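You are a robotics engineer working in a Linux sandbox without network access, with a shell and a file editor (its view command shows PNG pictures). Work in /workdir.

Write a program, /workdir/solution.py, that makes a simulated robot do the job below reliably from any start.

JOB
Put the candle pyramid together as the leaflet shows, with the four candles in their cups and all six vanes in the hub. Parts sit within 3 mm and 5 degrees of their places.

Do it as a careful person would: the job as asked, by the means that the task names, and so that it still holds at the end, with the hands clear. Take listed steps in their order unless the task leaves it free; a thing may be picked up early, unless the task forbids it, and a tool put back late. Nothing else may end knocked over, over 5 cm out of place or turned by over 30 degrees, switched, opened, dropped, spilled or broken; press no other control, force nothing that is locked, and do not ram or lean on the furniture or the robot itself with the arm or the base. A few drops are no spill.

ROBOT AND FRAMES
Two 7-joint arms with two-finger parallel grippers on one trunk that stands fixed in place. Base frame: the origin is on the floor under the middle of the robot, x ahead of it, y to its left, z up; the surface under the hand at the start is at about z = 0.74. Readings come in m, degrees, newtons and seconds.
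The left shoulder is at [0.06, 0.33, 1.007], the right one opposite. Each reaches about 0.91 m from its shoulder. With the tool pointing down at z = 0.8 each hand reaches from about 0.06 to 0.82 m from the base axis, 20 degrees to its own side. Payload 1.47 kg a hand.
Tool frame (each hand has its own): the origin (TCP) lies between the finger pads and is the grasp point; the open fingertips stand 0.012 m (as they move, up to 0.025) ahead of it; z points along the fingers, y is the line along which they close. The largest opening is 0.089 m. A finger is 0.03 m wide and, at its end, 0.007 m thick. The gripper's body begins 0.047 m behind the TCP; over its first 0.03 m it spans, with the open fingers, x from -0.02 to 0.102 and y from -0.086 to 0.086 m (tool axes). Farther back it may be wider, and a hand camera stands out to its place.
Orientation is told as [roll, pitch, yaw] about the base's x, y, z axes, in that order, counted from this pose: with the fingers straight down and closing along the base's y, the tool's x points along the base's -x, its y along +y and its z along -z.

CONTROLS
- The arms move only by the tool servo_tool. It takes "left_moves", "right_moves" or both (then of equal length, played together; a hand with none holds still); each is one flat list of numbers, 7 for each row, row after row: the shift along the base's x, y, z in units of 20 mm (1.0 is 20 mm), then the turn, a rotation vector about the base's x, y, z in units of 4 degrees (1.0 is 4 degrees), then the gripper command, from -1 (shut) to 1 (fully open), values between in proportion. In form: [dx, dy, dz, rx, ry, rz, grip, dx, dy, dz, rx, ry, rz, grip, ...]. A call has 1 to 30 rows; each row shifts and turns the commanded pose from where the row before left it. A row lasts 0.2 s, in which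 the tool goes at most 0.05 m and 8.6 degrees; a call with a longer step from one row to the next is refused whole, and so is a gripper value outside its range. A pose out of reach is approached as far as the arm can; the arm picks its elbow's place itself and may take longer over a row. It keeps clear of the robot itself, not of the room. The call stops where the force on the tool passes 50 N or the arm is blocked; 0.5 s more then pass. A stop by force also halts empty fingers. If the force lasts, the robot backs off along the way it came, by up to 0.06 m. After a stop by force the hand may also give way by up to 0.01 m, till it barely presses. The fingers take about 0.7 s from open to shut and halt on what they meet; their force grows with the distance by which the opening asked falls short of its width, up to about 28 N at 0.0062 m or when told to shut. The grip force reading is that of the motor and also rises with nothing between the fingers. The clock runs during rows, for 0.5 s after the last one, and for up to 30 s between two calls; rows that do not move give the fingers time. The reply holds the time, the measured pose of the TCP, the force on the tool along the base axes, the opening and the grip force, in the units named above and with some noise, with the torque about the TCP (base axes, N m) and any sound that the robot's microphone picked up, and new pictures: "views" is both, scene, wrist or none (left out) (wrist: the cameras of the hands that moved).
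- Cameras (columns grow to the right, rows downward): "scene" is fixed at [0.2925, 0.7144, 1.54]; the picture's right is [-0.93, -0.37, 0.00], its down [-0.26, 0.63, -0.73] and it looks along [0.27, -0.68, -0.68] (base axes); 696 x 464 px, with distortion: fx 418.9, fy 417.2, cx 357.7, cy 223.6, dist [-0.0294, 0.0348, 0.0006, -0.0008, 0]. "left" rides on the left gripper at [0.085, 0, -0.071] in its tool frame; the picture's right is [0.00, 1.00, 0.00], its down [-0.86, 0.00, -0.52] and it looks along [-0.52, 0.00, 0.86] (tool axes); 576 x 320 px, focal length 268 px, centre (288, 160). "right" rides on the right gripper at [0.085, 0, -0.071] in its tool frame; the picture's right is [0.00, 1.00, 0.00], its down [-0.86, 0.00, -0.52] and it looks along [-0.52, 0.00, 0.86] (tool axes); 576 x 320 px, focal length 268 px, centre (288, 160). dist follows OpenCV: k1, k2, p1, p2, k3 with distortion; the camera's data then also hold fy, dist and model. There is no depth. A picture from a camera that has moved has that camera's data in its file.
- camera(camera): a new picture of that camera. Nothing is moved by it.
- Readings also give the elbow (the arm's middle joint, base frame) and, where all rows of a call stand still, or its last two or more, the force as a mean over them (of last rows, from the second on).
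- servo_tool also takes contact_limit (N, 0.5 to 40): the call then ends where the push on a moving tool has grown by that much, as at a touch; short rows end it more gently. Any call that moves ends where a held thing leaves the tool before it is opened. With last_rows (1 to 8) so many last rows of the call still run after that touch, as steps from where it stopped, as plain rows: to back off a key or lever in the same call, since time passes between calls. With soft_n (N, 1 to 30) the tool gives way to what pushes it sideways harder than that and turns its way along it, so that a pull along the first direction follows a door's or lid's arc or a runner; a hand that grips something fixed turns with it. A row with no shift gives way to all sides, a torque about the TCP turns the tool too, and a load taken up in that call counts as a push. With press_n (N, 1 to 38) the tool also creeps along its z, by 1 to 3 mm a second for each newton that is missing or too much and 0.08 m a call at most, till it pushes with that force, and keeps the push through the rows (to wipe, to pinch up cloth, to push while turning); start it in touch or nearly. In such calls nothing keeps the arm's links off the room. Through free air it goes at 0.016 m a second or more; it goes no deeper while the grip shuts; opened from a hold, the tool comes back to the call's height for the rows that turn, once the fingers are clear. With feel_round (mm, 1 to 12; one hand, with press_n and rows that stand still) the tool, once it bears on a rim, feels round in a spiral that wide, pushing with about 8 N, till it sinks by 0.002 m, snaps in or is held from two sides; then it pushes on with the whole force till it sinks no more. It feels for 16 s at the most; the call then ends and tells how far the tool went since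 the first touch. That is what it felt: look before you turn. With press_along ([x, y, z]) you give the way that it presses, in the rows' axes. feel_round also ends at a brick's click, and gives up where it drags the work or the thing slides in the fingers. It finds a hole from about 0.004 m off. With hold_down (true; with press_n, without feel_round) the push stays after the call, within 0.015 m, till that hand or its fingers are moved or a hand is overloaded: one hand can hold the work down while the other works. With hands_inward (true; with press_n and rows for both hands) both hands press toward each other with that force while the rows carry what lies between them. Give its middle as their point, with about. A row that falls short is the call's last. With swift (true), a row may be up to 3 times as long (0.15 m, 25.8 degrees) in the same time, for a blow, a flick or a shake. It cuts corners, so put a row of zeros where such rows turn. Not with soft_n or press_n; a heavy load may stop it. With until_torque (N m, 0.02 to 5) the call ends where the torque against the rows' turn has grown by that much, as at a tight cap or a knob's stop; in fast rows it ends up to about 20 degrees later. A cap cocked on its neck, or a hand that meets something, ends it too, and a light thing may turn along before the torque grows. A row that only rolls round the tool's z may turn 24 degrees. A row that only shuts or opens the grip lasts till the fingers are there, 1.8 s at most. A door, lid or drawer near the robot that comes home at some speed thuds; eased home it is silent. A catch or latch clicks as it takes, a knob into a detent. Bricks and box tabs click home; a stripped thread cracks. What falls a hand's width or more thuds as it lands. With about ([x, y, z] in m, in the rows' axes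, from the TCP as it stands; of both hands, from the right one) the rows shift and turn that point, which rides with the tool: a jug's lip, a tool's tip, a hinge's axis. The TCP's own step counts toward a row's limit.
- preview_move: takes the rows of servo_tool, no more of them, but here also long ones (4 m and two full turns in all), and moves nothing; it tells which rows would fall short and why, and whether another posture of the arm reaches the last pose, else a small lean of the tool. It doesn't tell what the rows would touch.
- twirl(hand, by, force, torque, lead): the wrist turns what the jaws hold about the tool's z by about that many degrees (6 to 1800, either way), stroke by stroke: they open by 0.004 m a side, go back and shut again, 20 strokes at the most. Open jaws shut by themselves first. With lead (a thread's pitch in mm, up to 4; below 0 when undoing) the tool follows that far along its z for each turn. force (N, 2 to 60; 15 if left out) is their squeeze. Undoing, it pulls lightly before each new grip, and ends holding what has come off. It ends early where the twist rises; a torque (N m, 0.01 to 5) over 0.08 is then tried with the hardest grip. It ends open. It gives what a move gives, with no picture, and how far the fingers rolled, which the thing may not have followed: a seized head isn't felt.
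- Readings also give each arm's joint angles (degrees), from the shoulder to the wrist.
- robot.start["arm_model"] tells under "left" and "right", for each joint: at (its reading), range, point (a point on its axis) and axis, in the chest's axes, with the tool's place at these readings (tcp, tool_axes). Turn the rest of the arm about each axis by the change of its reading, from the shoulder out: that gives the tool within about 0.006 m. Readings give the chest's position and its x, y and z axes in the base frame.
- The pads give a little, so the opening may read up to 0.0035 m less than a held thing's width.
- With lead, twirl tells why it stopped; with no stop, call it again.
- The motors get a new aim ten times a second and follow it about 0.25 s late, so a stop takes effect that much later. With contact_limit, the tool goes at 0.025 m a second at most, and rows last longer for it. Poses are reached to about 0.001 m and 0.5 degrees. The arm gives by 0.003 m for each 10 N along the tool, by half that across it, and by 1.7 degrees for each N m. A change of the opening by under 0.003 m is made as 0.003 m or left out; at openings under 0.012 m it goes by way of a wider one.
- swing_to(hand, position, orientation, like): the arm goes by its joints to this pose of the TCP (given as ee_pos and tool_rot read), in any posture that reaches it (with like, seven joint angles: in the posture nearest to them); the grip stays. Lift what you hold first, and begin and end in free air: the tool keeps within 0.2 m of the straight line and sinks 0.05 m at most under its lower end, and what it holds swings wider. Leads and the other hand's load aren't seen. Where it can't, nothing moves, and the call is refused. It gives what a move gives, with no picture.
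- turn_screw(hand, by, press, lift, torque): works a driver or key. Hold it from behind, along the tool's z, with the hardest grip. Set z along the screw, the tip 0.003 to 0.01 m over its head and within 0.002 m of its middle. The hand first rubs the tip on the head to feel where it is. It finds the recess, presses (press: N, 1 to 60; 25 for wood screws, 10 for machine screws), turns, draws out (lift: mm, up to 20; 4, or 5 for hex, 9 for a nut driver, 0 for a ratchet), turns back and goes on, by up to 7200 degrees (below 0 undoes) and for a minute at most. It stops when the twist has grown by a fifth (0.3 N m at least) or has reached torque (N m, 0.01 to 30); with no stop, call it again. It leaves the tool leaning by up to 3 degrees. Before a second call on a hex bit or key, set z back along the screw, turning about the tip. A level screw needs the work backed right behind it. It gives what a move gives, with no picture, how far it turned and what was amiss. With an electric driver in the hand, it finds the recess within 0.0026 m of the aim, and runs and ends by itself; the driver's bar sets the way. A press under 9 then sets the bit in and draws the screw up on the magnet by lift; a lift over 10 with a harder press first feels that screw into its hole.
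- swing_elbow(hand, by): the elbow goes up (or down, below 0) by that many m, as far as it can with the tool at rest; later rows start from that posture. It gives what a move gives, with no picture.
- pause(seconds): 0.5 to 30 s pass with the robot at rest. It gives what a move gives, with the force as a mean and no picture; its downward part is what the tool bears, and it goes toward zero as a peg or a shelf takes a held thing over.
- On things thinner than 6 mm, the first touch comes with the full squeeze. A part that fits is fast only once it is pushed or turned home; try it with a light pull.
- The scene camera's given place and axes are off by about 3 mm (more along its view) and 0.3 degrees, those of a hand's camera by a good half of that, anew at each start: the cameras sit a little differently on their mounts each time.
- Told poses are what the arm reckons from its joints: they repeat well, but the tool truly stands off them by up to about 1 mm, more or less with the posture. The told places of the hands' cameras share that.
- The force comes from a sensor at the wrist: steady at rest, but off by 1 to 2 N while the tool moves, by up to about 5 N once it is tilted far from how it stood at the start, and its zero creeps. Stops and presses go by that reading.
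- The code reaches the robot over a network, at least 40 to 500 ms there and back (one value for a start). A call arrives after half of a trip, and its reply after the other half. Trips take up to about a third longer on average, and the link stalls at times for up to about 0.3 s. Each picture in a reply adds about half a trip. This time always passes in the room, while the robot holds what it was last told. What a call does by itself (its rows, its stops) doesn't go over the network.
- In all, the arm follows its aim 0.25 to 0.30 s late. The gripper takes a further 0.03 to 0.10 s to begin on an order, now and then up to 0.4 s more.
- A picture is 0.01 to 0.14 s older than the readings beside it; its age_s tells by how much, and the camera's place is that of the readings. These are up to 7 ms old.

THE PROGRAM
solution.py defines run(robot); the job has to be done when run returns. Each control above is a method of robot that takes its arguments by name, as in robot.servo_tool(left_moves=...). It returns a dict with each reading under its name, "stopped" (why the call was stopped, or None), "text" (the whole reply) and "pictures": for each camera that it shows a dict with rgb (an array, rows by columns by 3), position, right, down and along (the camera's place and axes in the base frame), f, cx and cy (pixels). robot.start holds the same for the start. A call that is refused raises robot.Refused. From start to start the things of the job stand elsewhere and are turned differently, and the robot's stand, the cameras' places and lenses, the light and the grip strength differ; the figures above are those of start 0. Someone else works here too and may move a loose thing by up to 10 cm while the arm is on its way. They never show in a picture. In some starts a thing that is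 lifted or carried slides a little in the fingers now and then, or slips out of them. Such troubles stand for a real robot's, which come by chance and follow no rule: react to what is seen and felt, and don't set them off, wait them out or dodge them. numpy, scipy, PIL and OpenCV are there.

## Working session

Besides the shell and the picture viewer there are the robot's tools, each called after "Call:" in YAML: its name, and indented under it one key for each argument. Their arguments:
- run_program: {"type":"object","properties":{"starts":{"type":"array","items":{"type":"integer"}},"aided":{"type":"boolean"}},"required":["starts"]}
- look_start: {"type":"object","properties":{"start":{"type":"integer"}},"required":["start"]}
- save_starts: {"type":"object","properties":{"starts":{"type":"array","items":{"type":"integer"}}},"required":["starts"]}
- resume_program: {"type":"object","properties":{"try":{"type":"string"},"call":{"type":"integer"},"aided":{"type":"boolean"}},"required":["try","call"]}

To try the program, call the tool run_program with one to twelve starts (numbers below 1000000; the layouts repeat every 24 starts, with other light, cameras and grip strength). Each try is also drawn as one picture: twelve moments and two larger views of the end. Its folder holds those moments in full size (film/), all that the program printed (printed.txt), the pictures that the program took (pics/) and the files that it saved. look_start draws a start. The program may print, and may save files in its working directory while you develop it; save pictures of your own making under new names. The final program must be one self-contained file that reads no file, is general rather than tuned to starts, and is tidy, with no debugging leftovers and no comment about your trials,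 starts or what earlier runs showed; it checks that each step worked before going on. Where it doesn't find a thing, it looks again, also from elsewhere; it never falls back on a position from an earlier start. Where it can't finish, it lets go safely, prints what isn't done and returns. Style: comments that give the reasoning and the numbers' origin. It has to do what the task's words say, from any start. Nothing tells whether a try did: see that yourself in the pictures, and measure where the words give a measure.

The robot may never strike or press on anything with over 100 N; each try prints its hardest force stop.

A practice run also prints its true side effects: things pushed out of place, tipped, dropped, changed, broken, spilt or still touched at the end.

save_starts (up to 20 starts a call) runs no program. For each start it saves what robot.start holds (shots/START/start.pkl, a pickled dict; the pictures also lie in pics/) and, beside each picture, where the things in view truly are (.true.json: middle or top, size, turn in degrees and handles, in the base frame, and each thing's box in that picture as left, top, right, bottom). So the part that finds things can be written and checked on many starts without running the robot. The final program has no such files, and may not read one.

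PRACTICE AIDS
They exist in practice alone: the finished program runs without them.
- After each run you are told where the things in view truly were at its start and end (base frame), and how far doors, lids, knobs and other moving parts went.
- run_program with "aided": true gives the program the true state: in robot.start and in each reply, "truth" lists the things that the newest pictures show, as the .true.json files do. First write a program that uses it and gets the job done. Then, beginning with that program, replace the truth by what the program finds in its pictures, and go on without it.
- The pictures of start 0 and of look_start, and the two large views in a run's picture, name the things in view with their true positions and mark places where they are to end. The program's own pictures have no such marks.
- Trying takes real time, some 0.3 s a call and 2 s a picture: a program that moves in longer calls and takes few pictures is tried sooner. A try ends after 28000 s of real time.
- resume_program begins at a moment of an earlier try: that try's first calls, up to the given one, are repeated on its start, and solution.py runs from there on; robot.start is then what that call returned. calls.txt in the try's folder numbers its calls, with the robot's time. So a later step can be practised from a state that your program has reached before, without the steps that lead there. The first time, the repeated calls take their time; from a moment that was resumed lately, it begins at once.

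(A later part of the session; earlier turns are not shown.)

```bash
cd /workdir && cat src/f_plan.py
```

```text
# ---------------------------------------------------------------------------
# Planning: which hand takes a part, how, and which seat it goes to.
# ---------------------------------------------------------------------------

# The leaflet's steps in their order: what carries the part, its poses there, how far it slides in.
BAR_SEAT = SOCKET_TOP + PILLAR_LENGTH - 2 * PILLAR_TENON
SHAFT_OVER_BAR = BASE_TOP + SHAFT_LENGTH - BAR_SEAT
STEPS = {
    "turntable": ("base", [shift(z=BASE_TOP * MM)], BEARING_TOP - BASE_TOP),
    "tree": ("turntable", [shift(z=COLLAR_TOP * MM)], SHAFT_LENGTH - COLLAR_TOP),
    "pillar": ("base", [frame(np.r_[at, SOCKET_TOP - PILLAR_TENON] * MM) for at in SOCKETS], PILLAR_TENON),
    "bar": ("base", [shift(z=BAR_SEAT * MM)], SHAFT_OVER_BAR),
    "candle": ("base", [frame(np.r_[at, BASE_TOP] * MM) for at in CUPS], CUP_TOP - BASE_TOP),
    # The bar guides the shaft's top, and is much easier to see than the shaft itself.
    "hub": ("bar", [shift(z=(SHAFT_OVER_BAR - HUB_BORE) * MM)], HUB_BORE),
    "vane": ("hub", [turn("z", angle) @ shift(SLOT_RADIUS * MM, 0, HUB_TOP * MM) for angle in range(0, 360, 60)],
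             VANE_TENON)}
STAND_OFF = 0.06  # the fingers come and go along this straight way
HOVER = 0.025  # a part is brought this far over its seat's mouth, and lifted as far clear of a holder
LIFT = 0.022 + HOVER  # the turntable stands deepest in its holder


def free_seats(rig, kind):
    carrier, poses, depth = STEPS[kind]
    taken = [part.seat.local for part in rig.all_of(kind) if part.seat]
    return [Seat(rig.one(carrier), pose, depth * MM) for pose in poses if all(gap(pose, other) > 0.01 for other in taken)]


@functools.lru_cache(maxsize=None)
def spins(kind):
    """The turns about its z that make no difference to a part in its seat or in the fingers."""
    return np.array([turn("z", angle) for angle in range(0, 360, {"vane": 360, "bar": 180}.get(kind, 15))])


@functools.lru_cache(maxsize=None)
def symmetries(kind):
    """Pillars and the bar are also the same upside down."""
    middle = frame(SHAPES[kind].middle)
    flipped = middle @ turn("x", 180) @ inverse(middle) @ spins(kind)
    return np.concatenate([spins(kind), flipped]) if kind in ("pillar", "bar") else spins(kind)


@dataclass(eq=False)
class Grip:
    tool: np.ndarray  # the tool's pose in the part's frame
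    width: float  # of the part between the pads
    opening: float  # of the fingers as they come to it
    release: float  # and as they leave it in its seat; None if it can't be seated with this grip
    price: float
    rough: bool = False  # the pads don't lie flat on it, so it may turn as they close

    def spun(self, spin):
        return replace(self, tool=spin @ self.tool)

    def clears(self, shape):
        """Whether the open hand stays off the part itself."""
        hand = hand_spheres(round(self.opening, 3))
        return np.all(shape.distance(carry(self.tool, hand[:, :3]), np.full(len(hand), 0.06)) > hand[:, 3] + 0.002)


def grip_at(tips, lean, width, spare, release, price, within=np.eye(4)):
    """A grip that closes along y of the frame `within`, with the middle of the fingertips
    at `tips` (x and z, mm) and the fingers leaning from straight down towards +x."""
    tool = shift(tips[0] * MM, 0, tips[1] * MM) @ turn("y", -lean) @ TOOL_DOWN @ shift(z=-fingertip(width * MM))
    return Grip(within @ tool, width * MM, (width + spare) * MM, release and (width + release) * MM, price)


def corner_offsets(lean):
    """How far a corner of the 30 mm wide fingertip lies beside and under its middle."""
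    return 15 * abs(np.cos(np.radians(lean))), 15 * abs(np.sin(np.radians(lean)))


def round_grips(low, width, lying_height, leans=range(-45, 61, 15)):
    """Grips on a round part that reach down to z = low. The more the fingers lean, the farther
    past the axis they go, except for a part that lies on the mat: there they stop short of it."""
    for lean in leans:
        beside, under = corner_offsets(lean)
        past = np.sign(lean) * (abs(lean) / 3 - 15 + beside)
        # Fingers that lean forwards hide the part's foot from their own camera.
        yield grip_at((past, low + under), lean, width, 22, 18, (max(lean, 0) / 60) ** 2 + (lean / 90) ** 2)
    for lean in (-60, 45, 60, 75, 90):
        beside, under = corner_offsets(lean)
        yield grip_at((np.sign(lean) * (lying_height - 2 - beside), low + under), lean, width, 22, 18, 3.0)


def bar_grips():
    """Beside the middle hole, where the shaft comes through."""
    for x, lean in itertools.product((-40, 40), range(-45, 61, 15)):
        yield grip_at((x, 2.5 + corner_offsets(lean)[1]), lean, 23.6, 22, 18, (lean / 40) ** 2)


def vane_grips():
    """A vane goes into the hub held by its block. One that lies on its side
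    is taken by the blade and passed to the other hand."""
    for side, lean in itertools.product((1, -1), range(-45, 46, 15)):
        facing, under = turn("z", 90 - 90 * side), corner_offsets(lean)[1]
        # The fingers must fit between the blade's root and the blocks of the next vanes.
        for outward in (0.5, 2.5):
            yield grip_at((side * outward + 0.12 * lean, 3 + under), lean, 12, 16, 4, (lean / 35) ** 2, facing)
        for edge, x, depth in itertools.product((90, -90), (60, 78), (-4, 2)):
            across = BLADE @ shift(x * MM) @ turn("x", edge) @ facing
            yield grip_at((0, under - depth), lean, 2, 13, None, 0.3 - depth / 10 + (lean / 45) ** 2, across)


@functools.lru_cache(maxsize=None)
def grips(kind):
    # The heights leave the pads on the widest stretch near each part's top. The
    # tree is held from the side, because the shaft comes up through its tip.
    found = {"turntable": round_grips(178, 6, 9), "tree": round_grips(36.5, 32, 14, (-60, -45, -35, 50, 60, 70)),
             "pillar": round_grips(116, 18, 9), "candle": round_grips(38, 14, 7), "hub": round_grips(26, 19.6, 14),
             "bar": bar_grips(), "vane": vane_grips()}[kind]
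    return [grip for grip in found if grip.clears(SHAPES[kind])]


def rough_grips(rig, part, count=60000):
    """Grips found by trial for a part that lies awkwardly. The fingers come from above and stay
    off the mat; their pads meet the part at two opposite spots, well inside their edges."""
    if tilt(part.pose) < 10 and over_mat(part) > 0.003:
        return []  # a part that is taken askew jams in its holder
    random = np.random.default_rng(0)
    points, normals = carry(part.pose, part.shape.surface[0]), part.shape.surface[1] @ part.pose[:3, :3].T
    chosen = random.choice(len(points), count)
    y = unit(normals[chosen] + random.normal(0, 0.2, (count, 3))) * random.choice((-1, 1), (count, 1))
    z = unit(y * y[:, 2:] - UP)
    lean = np.radians(random.uniform(-60, 60, (count, 1)))
    z = np.cos(lean) * z + np.sin(lean) * np.cross(y, z)
    tips = np.tile(np.eye(4), (count, 1, 1))
    tips[:, :3, :3] = np.stack([np.cross(y, z), y, z], axis=2)
    tips[:, :3, 3] = points[chosen] + tips[:, :3, 0] * random.uniform(-0.013, 0.013, (count, 1)) + z * 0.012
    tips = tips[np.abs(y[:, 2]) < 0.7]
    tips = tips[np.min([arm.posture(tips @ shift(z=-0.025)).strain for arm in rig.arms], axis=0) < 1][:4000]

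    def between_pads(pose, inset):
        local = carry(inverse(pose), points)
        return local[(np.abs(local[:, 0]) < 0.015 - inset) & (local[:, 2] < -inset) & (local[:, 2] > inset - 0.04)]

    found = []
    for pose in tips:
        across = between_pads(pose, 0)[:, 1]
        corners = list(itertools.product((-0.015, 0.015), (across.min() - 0.013, across.max() + 0.013), [0]))
        pose = shift(z=max(0, TABLE + 0.0012 - carry(pose, corners)[:, 2].min())) @ pose
        inner, outer = between_pads(pose, 0.0015), between_pads(pose, -0.0015)
        if len(inner) < 20:
            continue
        low, high = inner[:, 1].min(), inner[:, 1].max()
        sides = inner[inner[:, 1] < low + 0.001][:, ::2], inner[inner[:, 1] > high - 0.001][:, ::2]
        askew = cdist(*sides).min() / (high - low + 0.002)
        if askew < 0.3 and np.ptp(outer[:, 1]) - 0.003 < high - low < 0.06:
            width = np.ceil((high - low) / 0.003) * 0.003  # few sizes, so that many are checked at once
            tool = inverse(part.pose) @ pose @ shift(y=(low + high) / 2, z=-fingertip(width))
            price = 2 + 5 * askew + 4 / np.sqrt(min(map(len, sides)))
            found.append(Grip(tool, width, width + 0.011, None, price, rough=True))
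    return [grip for grip in found if grip.clears(part.shape)]


def station_costs(rig, arm, part, poses, choices, lift, releasing=False):
    """What it costs to take or leave the part at each pose (columns) with each grip (rows),
    coming straight along the fingers and lifting straight up, the other arm at rest."""
    prices = np.zeros((len(choices), len(poses)))
    tools = poses[None] @ np.array([grip.tool for grip in choices]).reshape(-1, 1, 4, 4)
    shut = np.array([grip.width for grip in choices])
    wide = np.array([grip.release if releasing else grip.opening for grip in choices])
    stages = [(tools, wide), (tools, shut)]
    stages += [(tools @ shift(z=-STAND_OFF * share), wide) for share in (1, 0.6, 0.3)]
    stages += [(shift(z=lift * share) @ tools, shut) for share in (1, 0.6, 0.3)]
    for stage, openings in stages:
        for opening in set(openings):
            open_ones = np.isfinite(prices) & (openings == opening)[:, None]
            if open_ones.any():
                price = rig.cost(arm, stage[open_ones], opening, ignore=[part],
                                 other_tool=(rig.other(arm).rest, FULL_OPENING))
                prices[open_ones] = np.maximum(prices[open_ones], price)
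    return prices + 3 * rig.times_failed(arm, tools)


def seat_costs(rig, arm, part, seats, choices):
    """Costs by grip, seat and spin."""
    poses = np.concatenate([seat.pose @ spins(part.kind) for seat in seats])
    prices = station_costs(rig, arm, part, poses, choices, seats[0].depth + HOVER, releasing=True)
    return prices.reshape(len(choices), len(seats), -1)


def ranked(prices):
    """The indices of the finite prices, the cheapest first."""
    order = np.argsort(prices, axis=None, kind="stable")[:np.isfinite(prices).sum()]
    return list(zip(*np.unravel_index(order, prices.shape)))


def hands_apart(first, second):
    """The spare room between two open hands on one part, the second also on its way in."""
    a, b = hand_spheres(round(first.opening, 3)), hand_spheres(round(second.opening, 3))
    need = (a[:, 3] + a[:, 4])[:, None] + b[:, 3] + b[:, 4]
    return min((cdist(carry(first.tool @ shift(z=-out), a[:, :3]), carry(second.tool @ shift(z=-back), b[:, :3]))
                - need).min() for out, back in ((0, 0), (0, 0.025), (0.025, 0)))


def meetings(rig, part, giver, first, second):
    """Poses of the part at which one hand can pass it to the other, the best first.
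    They are low and away from the pyramid, so that a part that slips does no harm."""
    taker, base = rig.other(giver), rig.one("base").pose[:2, 3]
    spots = np.array(list(itertools.product((0.3, 0.38, 0.46, 0.54), np.arange(-0.24, 0.25, 0.08), (0.92, 1.0, 1.1))))
    spots = spots[np.linalg.norm(spots[:, :2] - base, axis=1) > 0.17]
    turns = Rotation.random(300, random_state=0).as_matrix()
    poses = np.tile(np.eye(4), (len(spots) * len(turns), 1, 1))
    poses[:, :3, 3], poses[:, :3, :3] = np.repeat(spots, len(turns), axis=0), np.tile(turns, (len(spots), 1, 1))
    poses = poses @ frame(-part.shape.middle)
    pairs = ((giver, first), (taker, second))
    for arm, grip in pairs:  # the fingers point down or level, never back at their own shoulder
        along = (poses @ grip.tool)[:, :3, 2]
        poses = poses[(along[:, 2] < 0.1) & (along[:, 1] * arm.side < 0.3) & (along[:, 0] > -0.4)]
    prices = 4 * (poses[:, 2, 3] - 0.9)
    for arm, grip in pairs:
        for back in (0, STAND_OFF):
            strain = arm.posture(poses @ grip.tool @ shift(z=-back)).strain
            prices += np.where(strain < 0.85, strain ** 2, np.inf)
    wanted = min(0.015, hands_apart(first, second) - 0.001)
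    for (index,) in ranked(prices)[:100]:
        pose = poses[index]
        if all(rig.room(arm, np.array([pose @ grip.tool, pose @ grip.tool @ shift(z=-STAND_OFF)]), grip.opening,
                        ignore=[part], other_tool=(pose @ theirs.tool, theirs.opening)).min() > wanted
               for (arm, grip), (_, theirs) in (pairs, pairs[::-1])):
            yield pose


def mat_poses(rig, part):
    """Poses in which the part would lie firmly on a free spot of the mat, away from its edges."""
    poses = np.array([shift(x, y, TABLE) @ turn("z", angle) @ frame(-carry(rest, part.shape.middle) * (1, 1, 0)) @ rest
                      for x in np.arange(max(0.32, rig.mat[0][0] + 0.08), 0.7, 0.07) for y in np.arange(-0.4, 0.41, 0.08)
                      for rest in FIRM.get(part.kind, [FLAT]) for angle in range(0, 360, 30)])
    points = np.array([carry(pose, part_spheres(part.kind)) for pose in poses])
    spare = np.full(points.shape[:2], np.inf)
    for other in rig.parts:
        if other is not part:
            local = carry(inverse(other.pose), points.reshape(-1, 3))
            spare = np.minimum(spare, other.shape.distance(local, np.full(len(local), 0.03)).reshape(spare.shape))
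    return poses[spare.min(axis=1) > 0.025]


@dataclass
class Plan:
    price: float
    part: Part
    arm: Arm
    grip: Grip
    second: Grip = None  # the other hand's grip, if the part is passed on
    stop: np.ndarray = None  # its pose on the mat, if it is first laid down somewhere handier


class Planner:
    """Ways to bring a part to one of the free seats for its kind."""
    PASSING, LAYING_DOWN = 2.5, 4.0  # the prices of these detours

    def __init__(self, rig, part, seats):
        """Without seats, every grip that a part can be seated with is taken to work."""
        self.rig, self.kind = rig, part.kind
        finals = [grip for grip in grips(part.kind) if grip.release]
        self.placing = {arm: dict(zip(finals, seat_costs(rig, arm, part, seats, finals).min(axis=(1, 2))
                                      if seats else np.zeros(len(finals)))) for arm in rig.arms}

    def takes(self, part, pose, rough=False):
        """(price, arm, grip, turn) for each way of taking the part up from this pose, the best first."""
        choices, turns = (rough_grips(self.rig, part), [np.eye(4)]) if rough else (grips(self.kind), symmetries(self.kind))
        found = []
        for arm in self.rig.arms:
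            prices = station_costs(self.rig, arm, part, pose @ turns, choices, LIFT)
            found += [(prices[g, t] + choices[g].price, arm, choices[g], turns[t]) for g, t in ranked(prices)]
        return sorted(found, key=lambda take: take[0])

    def direct(self, part, takes):
        return [Plan(price + self.placing[arm].get(grip, np.inf), part, arm, grip.spun(spin))
                for price, arm, grip, spin in takes]

    def passed(self, part, takes, under):
        """The best plan with a handover that costs less than `under`, in a list."""
        options = []
        for price, arm, grip, spin in takes[:60]:
            seconds = sorted(((cost + second.price, second) for second, cost in self.placing[self.rig.other(arm)].items()),
                             key=lambda pair: pair[0])
            options += [Plan(price + cost + self.PASSING, part, arm, grip.spun(spin), second.spun(other_spin))
                        for cost, second in seconds[:12] if price + cost + self.PASSING < under
                        for other_spin in spins(self.kind)[::1 + len(spins(self.kind)) // 8]]
        roomy = (plan for plan in sorted(options, key=lambda plan: plan.price)[:3000]
                 if hands_apart(plan.grip, plan.second) > 0.003)
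        workable = (plan for plan in itertools.islice(roomy, 25)
                    if next(meetings(self.rig, part, plan.arm, plan.grip, plan.second), None) is not None)
        return list(itertools.islice(workable, 1))

    def from_pose(self, part, pose, under=np.inf):
        """The takes at this pose, and the plans that need no stop on the mat."""
        takes = self.takes(part, pose)
        found = self.direct(part, takes)
        return takes, found + self.passed(part, takes, min([under] + [plan.price for plan in found]))

    def laid_down(self, part, takes, under):
        """A plan with a stop on the mat that costs less than `under`, in a list."""
        poses = mat_poses(self.rig, part)
        random, found = np.random.default_rng(len(self.rig.failures)), []
        for price, arm, grip, spin in takes[:18:6]:
            putting = station_costs(self.rig, arm, part, shift(z=0.002) @ poses, [grip], LIFT)[0] + price + self.LAYING_DOWN
            # The easiest spots are much alike, so chance spreads the ones that are tried.
            for (index,) in ranked(putting + random.uniform(0, 3, len(poses)))[:12]:
                if putting[index] < under:
                    onward = self.from_pose(part, poses[index], under - putting[index])[1]
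                    total = putting[index] + min((plan.price for plan in onward), default=np.inf)
                    if total < under:
                        under, found = total, [Plan(total, part, arm, grip.spun(spin), stop=poses[index])]
        return found

    def plans(self, parts):
        """The best few plans for any of these parts. Detours are looked at when nothing is easy."""
        found, takes = [], {}

        def cheapest():
            return min((plan.price for plan in found), default=np.inf)

        for part in parts:
            takes[part], more = self.from_pose(part, part.pose, cheapest())
            found += more
        for part in parts:
            if cheapest() > 7:
                rough = self.takes(part, part.pose, rough=True)
                ways = sorted(takes[part] + rough, key=lambda take: take[0])
                found += self.passed(part, rough, cheapest())
                found += self.laid_down(part, ways, cheapest())
        return sorted((plan for plan in found if plan.price < np.inf), key=lambda plan: plan.price)[:12]


def early_move(rig, part):
    """A plan that lays a part somewhere handier, if the finished pyramid would stand in its way."""
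    planner, pyramid = Planner(rig, part, []), Part("pyramid", rig.one("base").pose)

    def ways():
        found = planner.takes(part, part.pose)
        if not found or found[0][0] > 5:
            found = sorted(found + planner.takes(part, part.pose, rough=True), key=lambda take: take[0])
        return found

    now = ways()
    rig.parts.append(pyramid)
    later = ways()
    hindered = now and (not later or later[0][0] > now[0][0] + 3)
    found = planner.laid_down(part, now, np.inf) if hindered else []
    rig.parts.remove(pyramid)
    return found
```

```bash
cd /workdir && cat src/g_look.py
```

```text
# ---------------------------------------------------------------------------
# Looking: the survey of the mat, and close measurements of single parts.
# ---------------------------------------------------------------------------

LOOK_DOWN = frame(axes=np.array([[0, -1, 0], [-1, 0, 0], [0, 0, -1.0]]))
# Views that cover one half of the mat, each spot from several sides: the point looked
# at (x, y to the arm's side), the camera's distance, its azimuth and its lean.
SURVEY = [(0.36, 0.42, 0.45, 0, -18), (0.56, 0.44, 0.45, 0, -10), (0.76, 0.42, 0.46, 0, 3),
          (0.75, 0.14, 0.46, -15, 3), (0.55, 0.08, 0.45, -20, -12), (0.37, 0.12, 0.45, -15, -20)]
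SECOND_LOOK = [(0.34, 0.3, 0.42, 30, -25), (0.6, 0.55, 0.44, 35, 5), (0.88, 0.5, 0.52, 15, 22),
               (0.9, 0.22, 0.54, -10, 24), (0.7, -0.02, 0.48, -35, 14), (0.4, -0.05, 0.44, -50, 8)]
# How loosely a seated part sits in its carrier, in its own axes. Holes are about 0.3 mm too wide.
PLAY = {"turntable": spread((0.3, 0.3, 0.7), (1, 1, 0)), "tree": spread((0.5, 0.5, 2), (1, 1, 0)),
        "pillar": spread((0.3, 0.3, 1), (0.4, 0.4, 0)), "bar": spread((0.7, 0.7, 1), (0.15, 0.15, 0.3)),
        "candle": spread((1, 1, 2), (2, 2, 0)), "hub": spread((0.6, 0.6, 2), (1, 1, 5)),
        "vane": spread((0.4, 0.4, 2), (2, 2, 1.5)), "base": spread((2, 2, 0.8), (0.1, 0.1, 1.5))}
# The share of a part's edges that a picture shows is 0.6 to 0.9 where it is, and under 0.3 where it isn't.
CLEARLY_SHOWN = 0.4


def looking(target, distance, azimuth, lean):
    """The tool's pose when its camera looks at the target, leaning from straight down towards the azimuth."""
    return frame(target) @ turn("z", azimuth) @ turn("y", -lean) @ LOOK_DOWN @ shift(z=-distance) @ inverse(CAMERA)


def carriers(part):
    """The part and those under it, down to the base."""
    return [part] + (carriers(part.seat.carrier) if part.seat else [])


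def displace(rig, part, pose):
    """Give a part a new pose; what it carries goes along."""
    motion = pose @ inverse(part.pose)
    for other in rig.parts:
        if part in carriers(other):
            other.pose = motion @ other.pose


def forget(rig, part):
    """Take a part off the list, with what it carried, so that the next survey searches for them."""
    rig.parts = [other for other in rig.parts if part not in carriers(other)]


def pinch(arm):
    """The spot where the pads hold a part. It can slide between them and turn about their normal."""
    return arm.tool @ shift(z=fingertip(arm.opening) - 0.012)


def refit(rig, views, parts, reach=5):
    """Fit these parts together to the pictures and correct their poses. Returns for each part
    how well the pictures show its edges (0 to 1), or None where it is hidden.

    The first picture counts as exact; the others may be off as a whole, as the arms'
    readings are. So the parts' places to each other come out better than their places in the room.
    """
    motions = []  # for each: a frame as it stands, where it is expected, and how far it may be from there
    for part in parts:
        holder = next((arm for arm in rig.arms if arm.held is part), None)
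        if holder:
            sigma = spread(3, 6) if holder.grip.rough else spread((2, 0.3, 2), (0.5, 1, 0.5))
            motions.append((pinch(holder), pinch(holder), sigma))
        elif part.seat:
            if part.kind in (*ROUND, "hub"):
                part.seat.local = part.seat.local @ turn("z", heading(inverse(part.seat.pose) @ part.pose))
            motions.append((part.pose, part.seat.pose, PLAY[part.kind]))
        elif part.kind == "base":
            motions.append((part.pose, shift(*part.pose[:2, 3], TABLE) @ turn("z", heading(part.pose)), PLAY["base"]))
        else:
            tips = 2 if part.kind == "turntable" or (part.kind == "vane" and tilt(part.pose) > 10) else 0.3
            motions.append((frame(part.middle), frame(part.middle), spread((2.5, 2.5, 0.7), (tips, tips, 2.5))))
    motions += [(frame(parts[0].middle), frame(parts[0].middle), spread(0.8, 0.1))] * (len(views) - 1)
    origins, pivots, sigmas = zip(*motions)
    undo = [inverse(origin) for origin in origins]

    def motion(indices, unknowns):
        total = np.eye(4)
        for k in indices:
            total = pivots[k] @ nudge(unknowns[6 * k:6 * k + 6]) @ undo[k] @ total
        return total

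    def chain(part):
        return [parts.index(link) for link in carriers(part) if link in parts]

    sightings = [Sighting(view, part.shape, lambda u, links=chain(part) + [len(parts) + v - 1] * (v > 0), pose=part.pose:
                          motion(links, u) @ pose, rig.blockers(part))
                 for v, view in enumerate(views) for part in parts]
    start = np.concatenate([as_step(inverse(pivot) @ origin) for pivot, origin in zip(pivots, origins)])
    fit = fit_edges(sightings, np.concatenate(sigmas), reach, start)
    for part, pose in [(part, motion(chain(part), fit.unknowns) @ part.pose) for part in rig.parts]:
        part.pose = pose
    for arm in rig.arms:
        if arm.held:
            arm.hold = inverse(arm.tool) @ arm.held.pose
    shown = [fit.shown[fit.owners % len(parts) == k] for k in range(len(parts))]
    fitted(rig, views, parts, fit, shown)  #D
    return {part: edges.mean() if len(edges) > 20 else None for part, edges in zip(parts, shown)}


def best_guess(rig, views, parts, guesses, pivot, sigma):
    """Of these motions of the frame `pivot`, the one that lays the most of the parts' edges on
    the pictures, after a fit. The first guess, the likeliest, has a head start."""
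    def fit_from(guess):
        return fit_edges([Sighting(view, part.shape, lambda u, part=part: pivot @ guess @ nudge(u) @ inverse(pivot) @ part.pose,
                                   rig.blockers(*parts)) for view in views for part in parts], sigma, reach=7)

    fits = [fit_from(guess) for guess in guesses]
    index = int(np.argmax([fit.support + 0.04 * (fit is fits[0]) for fit in fits]))
    dbg("      guess", parts[0].kind, fmt(guesses[index] @ nudge(fits[index].unknowns)), [round(float(fit.support), 2) for fit in fits][:12])  #D
    return pivot @ guesses[index] @ nudge(fits[index].unknowns) @ inverse(pivot)


def find_rotor(rig, views):
    """The hub turns at a touch. The colour of its vanes tells roughly where to, else its slots do."""
    hub, vanes = rig.one("hub"), [vane for vane in rig.all_of("vane") if vane.seat]
    held = [(arm.held.shape, arm.held.pose) for arm in rig.arms if arm.held]

    def colour(angle):
        motion = hub.pose @ turn("z", angle) @ inverse(hub.pose)
        return sum(fill(views, Part("vane", motion @ vane.pose), held) for vane in vanes)

    angles = sorted(range(4, 360, 4), key=colour)[-4:] if vanes else range(6, 60, 6)
    motion = best_guess(rig, views, [hub] + vanes, [turn("z", angle) for angle in (0, *angles)], hub.pose,
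                        spread(1.5, (0.5, 0.5, 4)))
    displace(rig, hub, hub.pose @ turn("z", heading(inverse(hub.pose) @ motion @ hub.pose)))


def find_in_hand(rig, arm, views):
    """Search for a held part that has slid down or swung round between the pads."""
    down = inverse(arm.tool)[:3, :3] @ -UP * (1, 0, 1)
    guesses = [frame(down * slide) @ turn("y", swing * sign) for slide in (0, 0.007, 0.014)
               for swing in range(0, 36, 5) for sign in (1, -1)[:1 + (swing > 0)]]
    motion = best_guess(rig, views, [arm.held], guesses, pinch(arm), spread((3, 0.5, 3), (1, 4, 1)))
    arm.held.pose = motion @ arm.held.pose
    arm.hold = inverse(arm.tool) @ arm.held.pose


def borne_out(rig, views, part, support):
    """Whether a part's edges and colour are where they should be. What is hidden is taken on trust."""
    return support is None or (support > CLEARLY_SHOWN and fill(views, part, rig.blockers(part)) > 0.45)


def clearly_gone(rig, views, part, support):
    return support is not None and support < 0.3 and fill(views, part, rig.blockers(part)) < 0.4


def settle(part):
    """One picture tells distance poorly, but a loose part lies on the mat or stands square in the rack."""
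    racked = shift(*part.pose[:2, 3], TABLE) @ turn("z", heading(part.pose)) @ RACKED
    if tilt(part.pose) > 10 and abs(over_mat(part)) < 0.0035:
        part.pose = shift(z=-over_mat(part)) @ part.pose
    elif part.kind == "vane" and tilt(part.pose) < 10 and gap(part.pose, racked) < 0.005:
        part.pose = racked


def viewpoints(rig, arm, points, other_tools, distances=(0.18, 0.23, 0.3)):
    """Tool poses from which the arm's camera sees these points well, the best first. They keep clear
    of the other hand at each of `other_tools`. They look along the line that its fingers close on,
    which shows what its own camera can't: how far away things are, and how a held part has swung."""
    centre, other = points.mean(axis=0), rig.other(arm)
    tools = np.array([looking(centre, distance, azimuth, lean) for distance in distances
                      for azimuth in range(0, 360, 15) for lean in (-75, -65, -50, -35, 0, 20)])
    eyes = (tools @ CAMERA)[:, :3, 3]
    prices = 15 * np.linalg.norm(eyes - centre, axis=1) - 4 * np.abs(unit(eyes - centre) @ other.tool[:3, 1])
    strain = arm.posture(tools).strain
    prices += 2 * strain ** 2
    for tool in other_tools:
        fit = np.isfinite(prices) & (strain < 0.9)
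        spare = np.zeros(len(tools))
        spare[fit] = rig.room(arm, tools[fit], FULL_OPENING, other_tool=(tool, other.opening))
        prices[spare < 0.012] = np.inf
    best = [index for (index,) in ranked(prices)[:60]]
    for index in best:
        hidden = np.zeros(len(points), bool)
        for shape, pose in rig.blockers() + other.outline:
            hidden |= shape.hides(carry(inverse(pose), points), carry(inverse(pose), eyes[index]))
        prices[index] += 8 * hidden.mean()
    return tools[sorted(best, key=lambda index: prices[index])]


def watch(rig, arm, points, *others):
    """Bring the free hand's camera to bear on the points. Tells whether it could."""
    if any(rig.try_travel(arm, tool, FULL_OPENING) for tool in viewpoints(rig, arm, points, *others)[:5]):
        return True
    rig.park(arm)
    return False


def look_over(rig, spots):
    """Pictures of the mat from each free hand, taken from higher up where the pyramid is in the way."""
    views = {arm: [] for arm in rig.arms if not arm.held}
    for arm in rig.arms:
        rig.park(arm)
    for arm in views:
        rig.set_opening(arm, FULL_OPENING)
        for x, y, distance, azimuth, lean in spots:
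            for more in (0, 0.04, 0.08):
                tool = looking((x, y * arm.side, TABLE), distance + more, azimuth * arm.side, lean)
                if rig.room(arm, tool[None], FULL_OPENING)[0] > 0.02 and rig.try_travel(arm, tool):
                    views[arm].append(rig.snap(arm))
                    break
        rig.park(arm)
    return views


def poll(views):
    """The votes over the whole reach of the arms, in cells of 4 mm."""
    return Votes(views, (0.2, -0.8), (1.05, 0.8), 0.004)


def calibrate(rig, by_arm):
    """Find how each camera sits on its hand."""
    for views in by_arm.values():
        fit_mount(views)
    base, quality = Search(poll(sum(by_arm.values(), [])), "base").best([])
    for arm, views in by_arm.items():
        arm.mount, fit = fit_mount(views, base if quality > 1 else None)
        dbg("mount", arm.name, fmt(arm.mount), "%.2f" % fit.support)  #D


def still_there(rig, votes, part):
    views = [view for view in votes.nearest_views(part.middle) if np.linalg.norm(view.eye - part.middle) < 0.6]
    if views and part.kind == "hub" and part.seat:
        find_rotor(rig, views)
    # Seated parts hide each other from above; they are checked from close by while the work goes on.
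    if not views or part.seat or any(arm.held is part for arm in rig.arms):
        return True
    return borne_out(rig, views, part, refit(rig, views, [part], reach=4)[part])


def survey(rig):
    """Bring the list of things up to date: keep those that are still there, and search for the rest."""
    views = []
    for spots in (SURVEY, SECOND_LOOK):
        by_arm = look_over(rig, spots)
        if rig.mat is None:
            calibrate(rig, by_arm)
        views += sum(by_arm.values(), [])
        votes = poll(views)
        rig.mat = rig.mat or votes.mat_corners()
        votes.claim_beyond(*rig.mat)
        for base in rig.all_of("base"):
            if not still_there(rig, votes, base):
                found, quality = Search(votes, "base").best([])
                if quality > 0.7:
                    displace(rig, base, max(found.pose @ spins("bar"), key=lambda pose: pose[:3, 0] @ base.pose[:3, 0]))
        known = rig.all_of("leaflet", "base") or list(filter(None, [votes.leaflet()]))
        known += [part for part in rig.all_of(*STEPS, *HOLDERS) if still_there(rig, votes, part)]
        [dbg("   GONE", part.kind, part.middle.round(3)) for part in rig.parts if part not in known]  #D
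        take_stock(votes, known)
        rig.parts = known
        for part in rig.all_of(*STEPS):
            settle(part)
        if all(len(rig.all_of(kind)) >= count for kind, count in KIT.items()):
            break
```

```bash
cd /workdir && cat src/h_work.py
```

```text
# ---------------------------------------------------------------------------
# Handling the parts.
# ---------------------------------------------------------------------------

def backed_off(tool, distance=STAND_OFF):
    return tool @ shift(z=-distance)


def steps_along(way, size):
    """Offsets that cover this way in even steps of at most this size."""
    count = int(np.linalg.norm(way) / size) + 1
    return np.outer(np.arange(1, count + 1) / count, way)


def close_on(rig, arm, part, grip):
    """Go in along the fingers and close them. The part is then counted as held."""
    tool = part.pose @ grip.tool
    rig.straight(arm, backed_off(tool, 0.035))
    if rig.feel(arm, steps_along((tool - arm.tool)[:3, 3], 0.003)) and gap(arm.tool, tool) > 0.003:
        rig.straight(arm, backed_off(tool))
        raise Trouble(f"the {arm.name} hand met something on its way to the {part.kind}")
    rig.set_opening(arm, 0)
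    # The reading may be up to 3.5 mm under the true width.
    spare = 0.012 if grip.rough else 0.0015
    if not max(grip.width - 0.003 - spare, MM) < arm.opening < grip.width + spare:
        rig.set_opening(arm, grip.opening)
        rig.straight(arm, backed_off(tool))
        raise Trouble(f"the {arm.name} hand didn't get hold of the {part.kind}")
    arm.held, arm.grip, arm.hold = part, grip, inverse(arm.tool) @ part.pose
    if not grip.rough:  # the pads have moved it into the middle between them
        arm.hold = shift(y=-(arm.hold @ grip.tool)[1, 3]) @ arm.hold


def let_go(rig, arm, opening):
    arm.held = None
    rig.set_opening(arm, opening)
    rig.straight(arm, backed_off(arm.tool), 0.008, slack=STAND_OFF / 2)


def check_hold(rig, arm, views, others=()):
    """Measure how the held part lies in the fingers, together with these other parts."""
    part = arm.held
    support = refit(rig, views, [part, *others], reach=10)
    if (support[part] or 0) < 0.6:
        hold = arm.hold
        find_in_hand(rig, arm, views)
        slipped = refit(rig, views, [part, *others])
        if (slipped[part] or 0) > (support[part] or 0) + 0.08:  # among so many guesses, one may fit a little better by chance
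            support = slipped
        else:
            arm.hold, part.pose = hold, arm.tool @ hold
    if (support[part] or 0) < 0.45:
        raise Trouble(f"the {part.kind} isn't in the fingers as it should be")
    return support


def pick(rig, arm, part, grip):
    """Close on a part and lift it. If it jams and brings its holder along, both are put back."""
    in_holder, before = over_mat(part) > 0.003, rig.load_on(arm)
    close_on(rig, arm, part, grip)
    rig.straight(arm, shift(z=LIFT) @ arm.tool, 0.008)
    weight = rig.load_on(arm) - before
    dbg("   weight %s %.2f" % (part.kind, weight), in_holder)  #D
    # The rack weighs 2.2 N, the turntable and the hub 0.8 N, the other parts less; the reading is good to 0.5 N.
    if in_holder and weight > (1.2 if part.kind == "vane" else 1.8):
        rig.feel(arm, steps_along(-UP * LIFT, 0.002))
        let_go(rig, arm, grip.opening)
        raise Trouble(f"the {part.kind} has jammed in its holder")


def take_up(rig, plans, replan):
    """Pick a part up by the first of these plans that has a free way. A close picture
    is taken first; where it shows the part lying otherwise, `replan(part)` gives new plans."""
    views, part = [], None
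    for _ in range(3):
        for plan in plans:
            rig.park(rig.other(plan.arm))
            tool = plan.part.pose @ plan.grip.tool
            if rig.try_travel(plan.arm, backed_off(tool), plan.grip.opening, then=tool):
                break
        else:
            raise Trouble("found no way to take up the next part")
        views = [rig.snap(plan.arm)] + (views if plan.part is part else [])
        arm, part, grip = plan.arm, plan.part, plan.grip
        dbg("take", part.kind, arm.name, "price %.1f" % plan.price, "grip", fmt(grip.tool), "w %.0f" % (grip.width * 1000), "second" * bool(plan.second), "stop" * (plan.stop is not None))  #D
        rig.failures.append((arm, tool))  # until it has proved good
        if not borne_out(rig, views, part, refit(rig, views, [part], reach=8)[part]):
            raise Trouble(f"the {part.kind} isn't where it was seen")
        settle(part)
        for rise in (0, MM):
            raised = replace(grip, tool=inverse(part.pose) @ shift(z=rise) @ part.pose @ grip.tool)
            if np.isfinite(station_costs(rig, arm, part, part.pose[None], [raised], LIFT)[0, 0]):
                pick(rig, arm, part, raised)
                return plan
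        plans = replan(part)
    raise Trouble(f"found no grip on the {part.kind}")


def pass_on(rig, giver, second):
    """Hand the held part to the other hand, which takes it with the grip `second`."""
    part, taker = giver.held, rig.other(giver)
    for pose in itertools.islice(meetings(rig, part, giver, giver.grip_now, second), 8):
        rig.park(taker)
        if rig.try_travel(giver, pose @ giver.grip_now.tool) \
                and rig.try_travel(taker, backed_off(pose @ second.tool), second.opening, then=pose @ second.tool):
            break
    else:
        raise Trouble(f"found no place to hand the {part.kind} over")
    check_hold(rig, giver, [rig.snap(taker), rig.snap(giver)])
    if hands_apart(giver.grip_now, second) < 0:
        raise Trouble(f"the {part.kind} has slid too far to be handed over")
    close_on(rig, taker, part, second)
    let_go(rig, giver, giver.grip.opening)
    return taker


def lay_down(rig, arm, poses):
    """Put the held part down at the handiest of these poses."""
    part, grip = arm.held, arm.grip_now
    # With the fingertips right down at the mat, the part is let go from a little higher.
    for above in (0.002, 0.006, 0.015):
        prices = station_costs(rig, arm, part, shift(z=above) @ poses, [grip], LIFT)[0]
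        for (index,) in ranked(prices)[:5]:
            if rig.try_travel(arm, shift(z=LIFT) @ poses[index] @ grip.tool, then=poses[index] @ grip.tool):
                rig.feel(arm, steps_along(-UP * (LIFT - 0.008), 0.003)) or rig.feel(arm, steps_along(-UP * 0.009, MM))
                rig.straight(arm, shift(z=MM) @ arm.tool)
                part.pose = poses[index]
                let_go(rig, arm, grip.opening)
                views = [rig.snap(arm)]
                if not borne_out(rig, views, part, refit(rig, views, [part], reach=8)[part]):
                    raise Trouble(f"the {part.kind} has rolled over where it was laid down")
                return settle(part)
    raise Trouble(f"found no place to lay the {part.kind} down")


def way_in(rig, part, seat, height):
    """The part's pose at this height over its seat."""
    pose = seat.pose @ shift(z=height)
    if part.kind == "bar":
        # Until the bar is on, the shaft may lean. The bar goes over its top
        # where it is, and sets it upright before it comes to the tenons.
        shaft = rig.one("turntable").pose
        crossing = carry(shaft, (0, 0, pose[2, 3] - shaft[2, 3]))
        pose[:2, 3] += (crossing - pose[:3, 3])[:2] * np.clip((height - 0.025) / 0.03, 0, 1)
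    return pose


def sits(part, seat):
    """The task's 3 mm and 5 degrees."""
    return gap(part.pose, seat.pose) < 0.003 and tilt(inverse(seat.pose) @ part.pose) < 5


def go_to_seat(rig, arm):
    """Bring the held part over the handiest free seat."""
    part, seats = arm.held, free_seats(rig, arm.held.kind)
    # Of a part that is the same upside down, the end away from the hand is called its foot.
    ends = arm.hold @ symmetries(part.kind)[::len(spins(part.kind))]
    arm.hold = max(ends, key=lambda hold: np.linalg.norm(hold[:3, 3]))
    part.pose = arm.tool @ arm.hold
    prices = seat_costs(rig, arm, part, seats, [arm.grip_now])[0]
    for s, t in ranked(prices)[:6]:
        seat = replace(seats[s], local=seats[s].local @ spins(part.kind)[t])
        if rig.try_travel(arm, way_in(rig, part, seat, seat.depth + HOVER) @ inverse(arm.hold), then=seat.pose @ inverse(arm.hold)):
            return seat
    raise Trouble(f"found no way to a seat for the {part.kind}")


class Seating:
    """Putting the held part into a seat, while the other hand watches from the side."""
    # Beside the seat's carriers, these seated parts show where it is, or must be there for it.
    LANDMARKS = {"bar": ("turntable", "pillar"), "vane": ("vane",)}

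    def __init__(self, rig, arm):
        self.rig, self.arm, self.part, watcher = rig, arm, arm.held, rig.other(arm)
        rig.park(watcher)
        self.seat = seat = go_to_seat(rig, arm)
        self.marks = carriers(seat.carrier) + [part for part in rig.all_of(*self.LANDMARKS.get(self.part.kind, ())) if part.seat]
        edges = np.vstack([carry(part.pose, np.vstack([part.shape.points, part.shape.surface[0][:200]]))
                           for part in [self.part] + self.marks])
        round_mouth = edges[np.argsort(np.linalg.norm(edges - carry(seat.pose, (0, 0, seat.depth + 0.01)), axis=1))[:240:2]]
        stations = [arm.tool, self.tool_at(seat.depth / 2), self.tool_at(0), backed_off(self.tool_at(0))]
        self.eyes = [arm] + [watcher] * watch(rig, watcher, round_mouth, stations)

    def tool_at(self, height):
        return way_in(self.rig, self.part, self.seat, height) @ inverse(self.arm.hold)

    def measure(self, search=False):
        views = [self.rig.snap(eye) for eye in self.eyes]
        if search and self.part.kind == "vane":
            find_rotor(self.rig, views)
        support = check_hold(self.rig, self.arm, views, self.marks)
        carrier = self.seat.carrier
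        if support[carrier] is not None and support[carrier] < CLEARLY_SHOWN:
            raise Trouble(f"the {carrier.kind} isn't where it was")
        for mark in self.marks[len(carriers(carrier)):]:
            if clearly_gone(self.rig, views, mark, support[mark]):
                forget(self.rig, mark)
                raise Trouble(f"a {mark.kind} has left its seat")

    def line_up(self):
        """Come to 5 mm over the mouth, and look again until that changes little. Tells whether it got there."""
        for degrees in (1, 1, 2, 3):
            self.rig.straight(self.arm, self.tool_at(self.seat.depth + 0.005), 0.006)
            self.measure()
            error = as_step(inverse(self.part.pose) @ way_in(self.rig, self.part, self.seat, self.seat.depth + 0.005))
            if np.linalg.norm(error[:2]) < 0.002 and np.linalg.norm(error[3:]) < np.radians(degrees):
                return True
        return False

    def lower(self):
        """Feel the way down, in rows of 1 mm where a touch is likely: at the mouth, at the bar's
        tenons and at the bottom. The arm lands less exactly when it also turns, so it doesn't."""
        likely = [self.seat.depth - MM, 0.0] + [(PILLAR_TENON - 2) * MM] * (self.part.kind == "bar")
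        heights = [self.seat.depth + 0.004]
        while heights[-1] > -0.003:
            heights.append(heights[-1] - (MM if min(abs(heights[-1] - height) for height in likely) < 0.0055 else 0.003))
        self.rig.feel(self.arm, [(way_in(self.rig, self.part, self.seat, height) - self.part.pose)[:3, 3] for height in heights])
        dbg("   lowered:", fmt(inverse(self.seat.pose) @ self.part.pose), "F", self.arm.force.round(1))  #D
        # A part that is let go under load may jump out again.
        self.rig.feel(self.arm, [UP * MM / 2, UP * MM])

    def put_in(self):
        """Tells whether the part is in; if not, it is over the seat again."""
        self.measure(search=True)
        if gap(self.arm.tool, self.tool_at(self.seat.depth + HOVER)) > 0.015:
            return False  # the seat has moved, or the part has slid: plan the way anew
        self.rig.failures.append((self.arm, self.tool_at(0)))  # until it has proved good
        for _ in range(3):
            if not self.line_up():
                break
            self.lower()
            self.measure()
            dbg("   measured", fmt(inverse(self.seat.pose) @ self.part.pose), "F", self.arm.force.round(1))  #D
            if sits(self.part, self.seat):
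                self.rig.failures.pop()
                return True
            self.draw_out(0.005)
        self.draw_out(HOVER)
        return False

    def draw_out(self, over_mouth):
        rise = self.seat.depth + over_mouth - (inverse(self.seat.pose) @ self.part.pose)[2, 3]
        self.rig.straight(self.arm, frame(self.seat.pose[:3, 2] * rise) @ self.arm.tool, 0.006)

    def stays(self):
        views = [self.rig.snap(eye) for eye in self.eyes]
        self.part.pose = self.seat.pose
        if self.part.kind in ("hub", "vane"):
            find_rotor(self.rig, views)
        support = refit(self.rig, views, [self.part] + self.marks, reach=8)[self.part]
        dbg("   SEATED", self.part.kind, fmt(inverse(self.seat.pose) @ self.part.pose), support)  #D
        return (support is None or support > CLEARLY_SHOWN) and sits(self.part, self.seat)

    def leave(self):
        """Let go, and see that the part stays; in doubt, look from elsewhere too."""
        if self.part.kind == "vane":
            self.seat.local = self.seat.local @ DROOP
        self.part.seat = self.seat
        let_go(self.rig, self.arm, self.arm.grip.release)
        if not self.stays():
            watch(self.rig, self.arm, carry(self.seat.pose, self.part.shape.surface[0][:120]), [self.rig.other(self.arm).tool])
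            if not self.stays():
                self.part.seat = None
                raise Trouble(f"the {self.part.kind} hasn't stayed in its seat")


def seat_part(rig, arm):
    for _ in range(3):
        seating = Seating(rig, arm)
        if seating.put_in():
            return seating.leave()
    raise Trouble(f"the {arm.held.kind} wouldn't go into its seat")


def carry_out(rig, plans, replan):
    plan = take_up(rig, plans, replan)
    attempt = rig.failures[-1]
    if plan.stop is not None:
        check_hold(rig, plan.arm, [rig.snap(plan.arm)])
        lay_down(rig, plan.arm, plan.stop[None])
    else:
        seat_part(rig, pass_on(rig, plan.arm, plan.second) if plan.second else plan.arm)
    rig.failures = [failure for failure in rig.failures if failure is not attempt]


# ---------------------------------------------------------------------------
# The job.
# ---------------------------------------------------------------------------

def missing(rig):
    """How many parts of each kind aren't in the pyramid yet, in the leaflet's order."""
    counts = {kind: KIT[kind] - sum(bool(part.seat) for part in rig.all_of(kind)) for kind in STEPS}
    return {kind: count for kind, count in counts.items() if count}


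def put_away(rig, arm):
    lay_down(rig, arm, mat_poses(rig, arm.held))


def make_room(rig):
    """Fetch the vanes that the finished pyramid would put out of reach."""
    for vane in rig.all_of("vane"):
        plans = early_move(rig, vane)
        if plans:
            carry_out(rig, plans, lambda part: early_move(rig, part))


def next_part(rig, setbacks):
    """Take the leaflet's next step, or bring its part nearer to it."""
    kind = next(iter(missing(rig)))
    loose = [part for part in rig.all_of(kind) if not part.seat]
    holder = next((arm for arm in rig.arms if arm.held), None)
    if not rig.all_of("base") or not loose:
        raise Trouble(f"can't find the {kind if rig.all_of('base') else 'base'}")
    if holder and holder.held.kind == kind and holder.grip.release and setbacks % 2:
        seat_part(rig, holder)
    elif holder:
        put_away(rig, holder)
    elif kind == "turntable" and not rig.room_made:
        make_room(rig)
        rig.room_made = True
    else:
        planner = Planner(rig, loose[0], free_seats(rig, kind))
        carry_out(rig, planner.plans(loose), lambda part: planner.plans([part]))


def inspect(rig):
    """Look the finished pyramid over from both sides. A part that no picture shows is to be done again."""
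    parts, verdicts = rig.all_of("base", *STEPS), []
    for arm in rig.arms:
        rig.park(rig.other(arm))
        for kinds in (("hub", "vane"), ("candle", "tree")):
            points = np.vstack([carry(part.pose, part.shape.surface[0][:30]) for part in rig.all_of(*kinds)])
            if watch(rig, arm, points, [rig.other(arm).tool], (0.28, 0.34)):
                views = [rig.snap(arm)]
                find_rotor(rig, views)
                verdicts.append(refit(rig, views, parts))
    for part in parts:
        supports = [verdict[part] for verdict in verdicts if verdict[part] is not None]
        dbg("   inspected", part.kind, np.round(supports, 2), part.seat and fmt(inverse(part.seat.pose) @ part.pose))  #D
        if supports and max(supports) < CLEARLY_SHOWN:
            if part.seat:
                forget(rig, part)
            raise Trouble(f"the {part.kind} isn't in its place")


def assemble(rig, surveyed=False):
    """Work through the leaflet. After any trouble the mat is surveyed again, since things may have moved."""
    setbacks, best = 0, sum(KIT.values())
    while setbacks < 10:
        checkpoint(rig)  #D
        try:
            if not surveyed:
                survey(rig)
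                surveyed = True
            if not missing(rig):
                return inspect(rig)
            next_part(rig, setbacks)
        except (Trouble, rig.robot.Refused) as trouble:
            print(f"Setback: {trouble}.")
            dbg("TROUBLE", trouble)  #D
            setbacks, surveyed = setbacks + 1, False
        if sum(missing(rig).values()) < best:
            setbacks, best = 0, sum(missing(rig).values())


def set_down(rig, arm):
    """The last resort for a held part: lower it till it touches something, and let go."""
    rig.feel(arm, steps_along(-UP * max(over_mat(arm.held), MM), 0.003))
    let_go(rig, arm, arm.grip.opening)


def wind_up(rig):
    """Leave both hands empty and clear of the work, and tell how the job stands."""
    for arm in rig.arms:
        for way in (put_away, set_down):
            with contextlib.suppress(Trouble, rig.robot.Refused):
                if arm.held:
                    way(rig, arm)
    for arm in rig.arms:
        with contextlib.suppress(Trouble, rig.robot.Refused):
            rig.park(arm)
    undone = ", ".join(f"{count} x {kind}" for kind, count in missing(rig).items())
    print(f"Not done; still to be put in: {undone}." if undone else "The candle pyramid is put together.")


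def run(robot):
    rig = Rig(robot)
    with contextlib.suppress(Trouble, robot.Refused):  # the planned ways may still work from where the arms are
        rig.unwind()
    assemble(rig)
    wind_up(rig)
```

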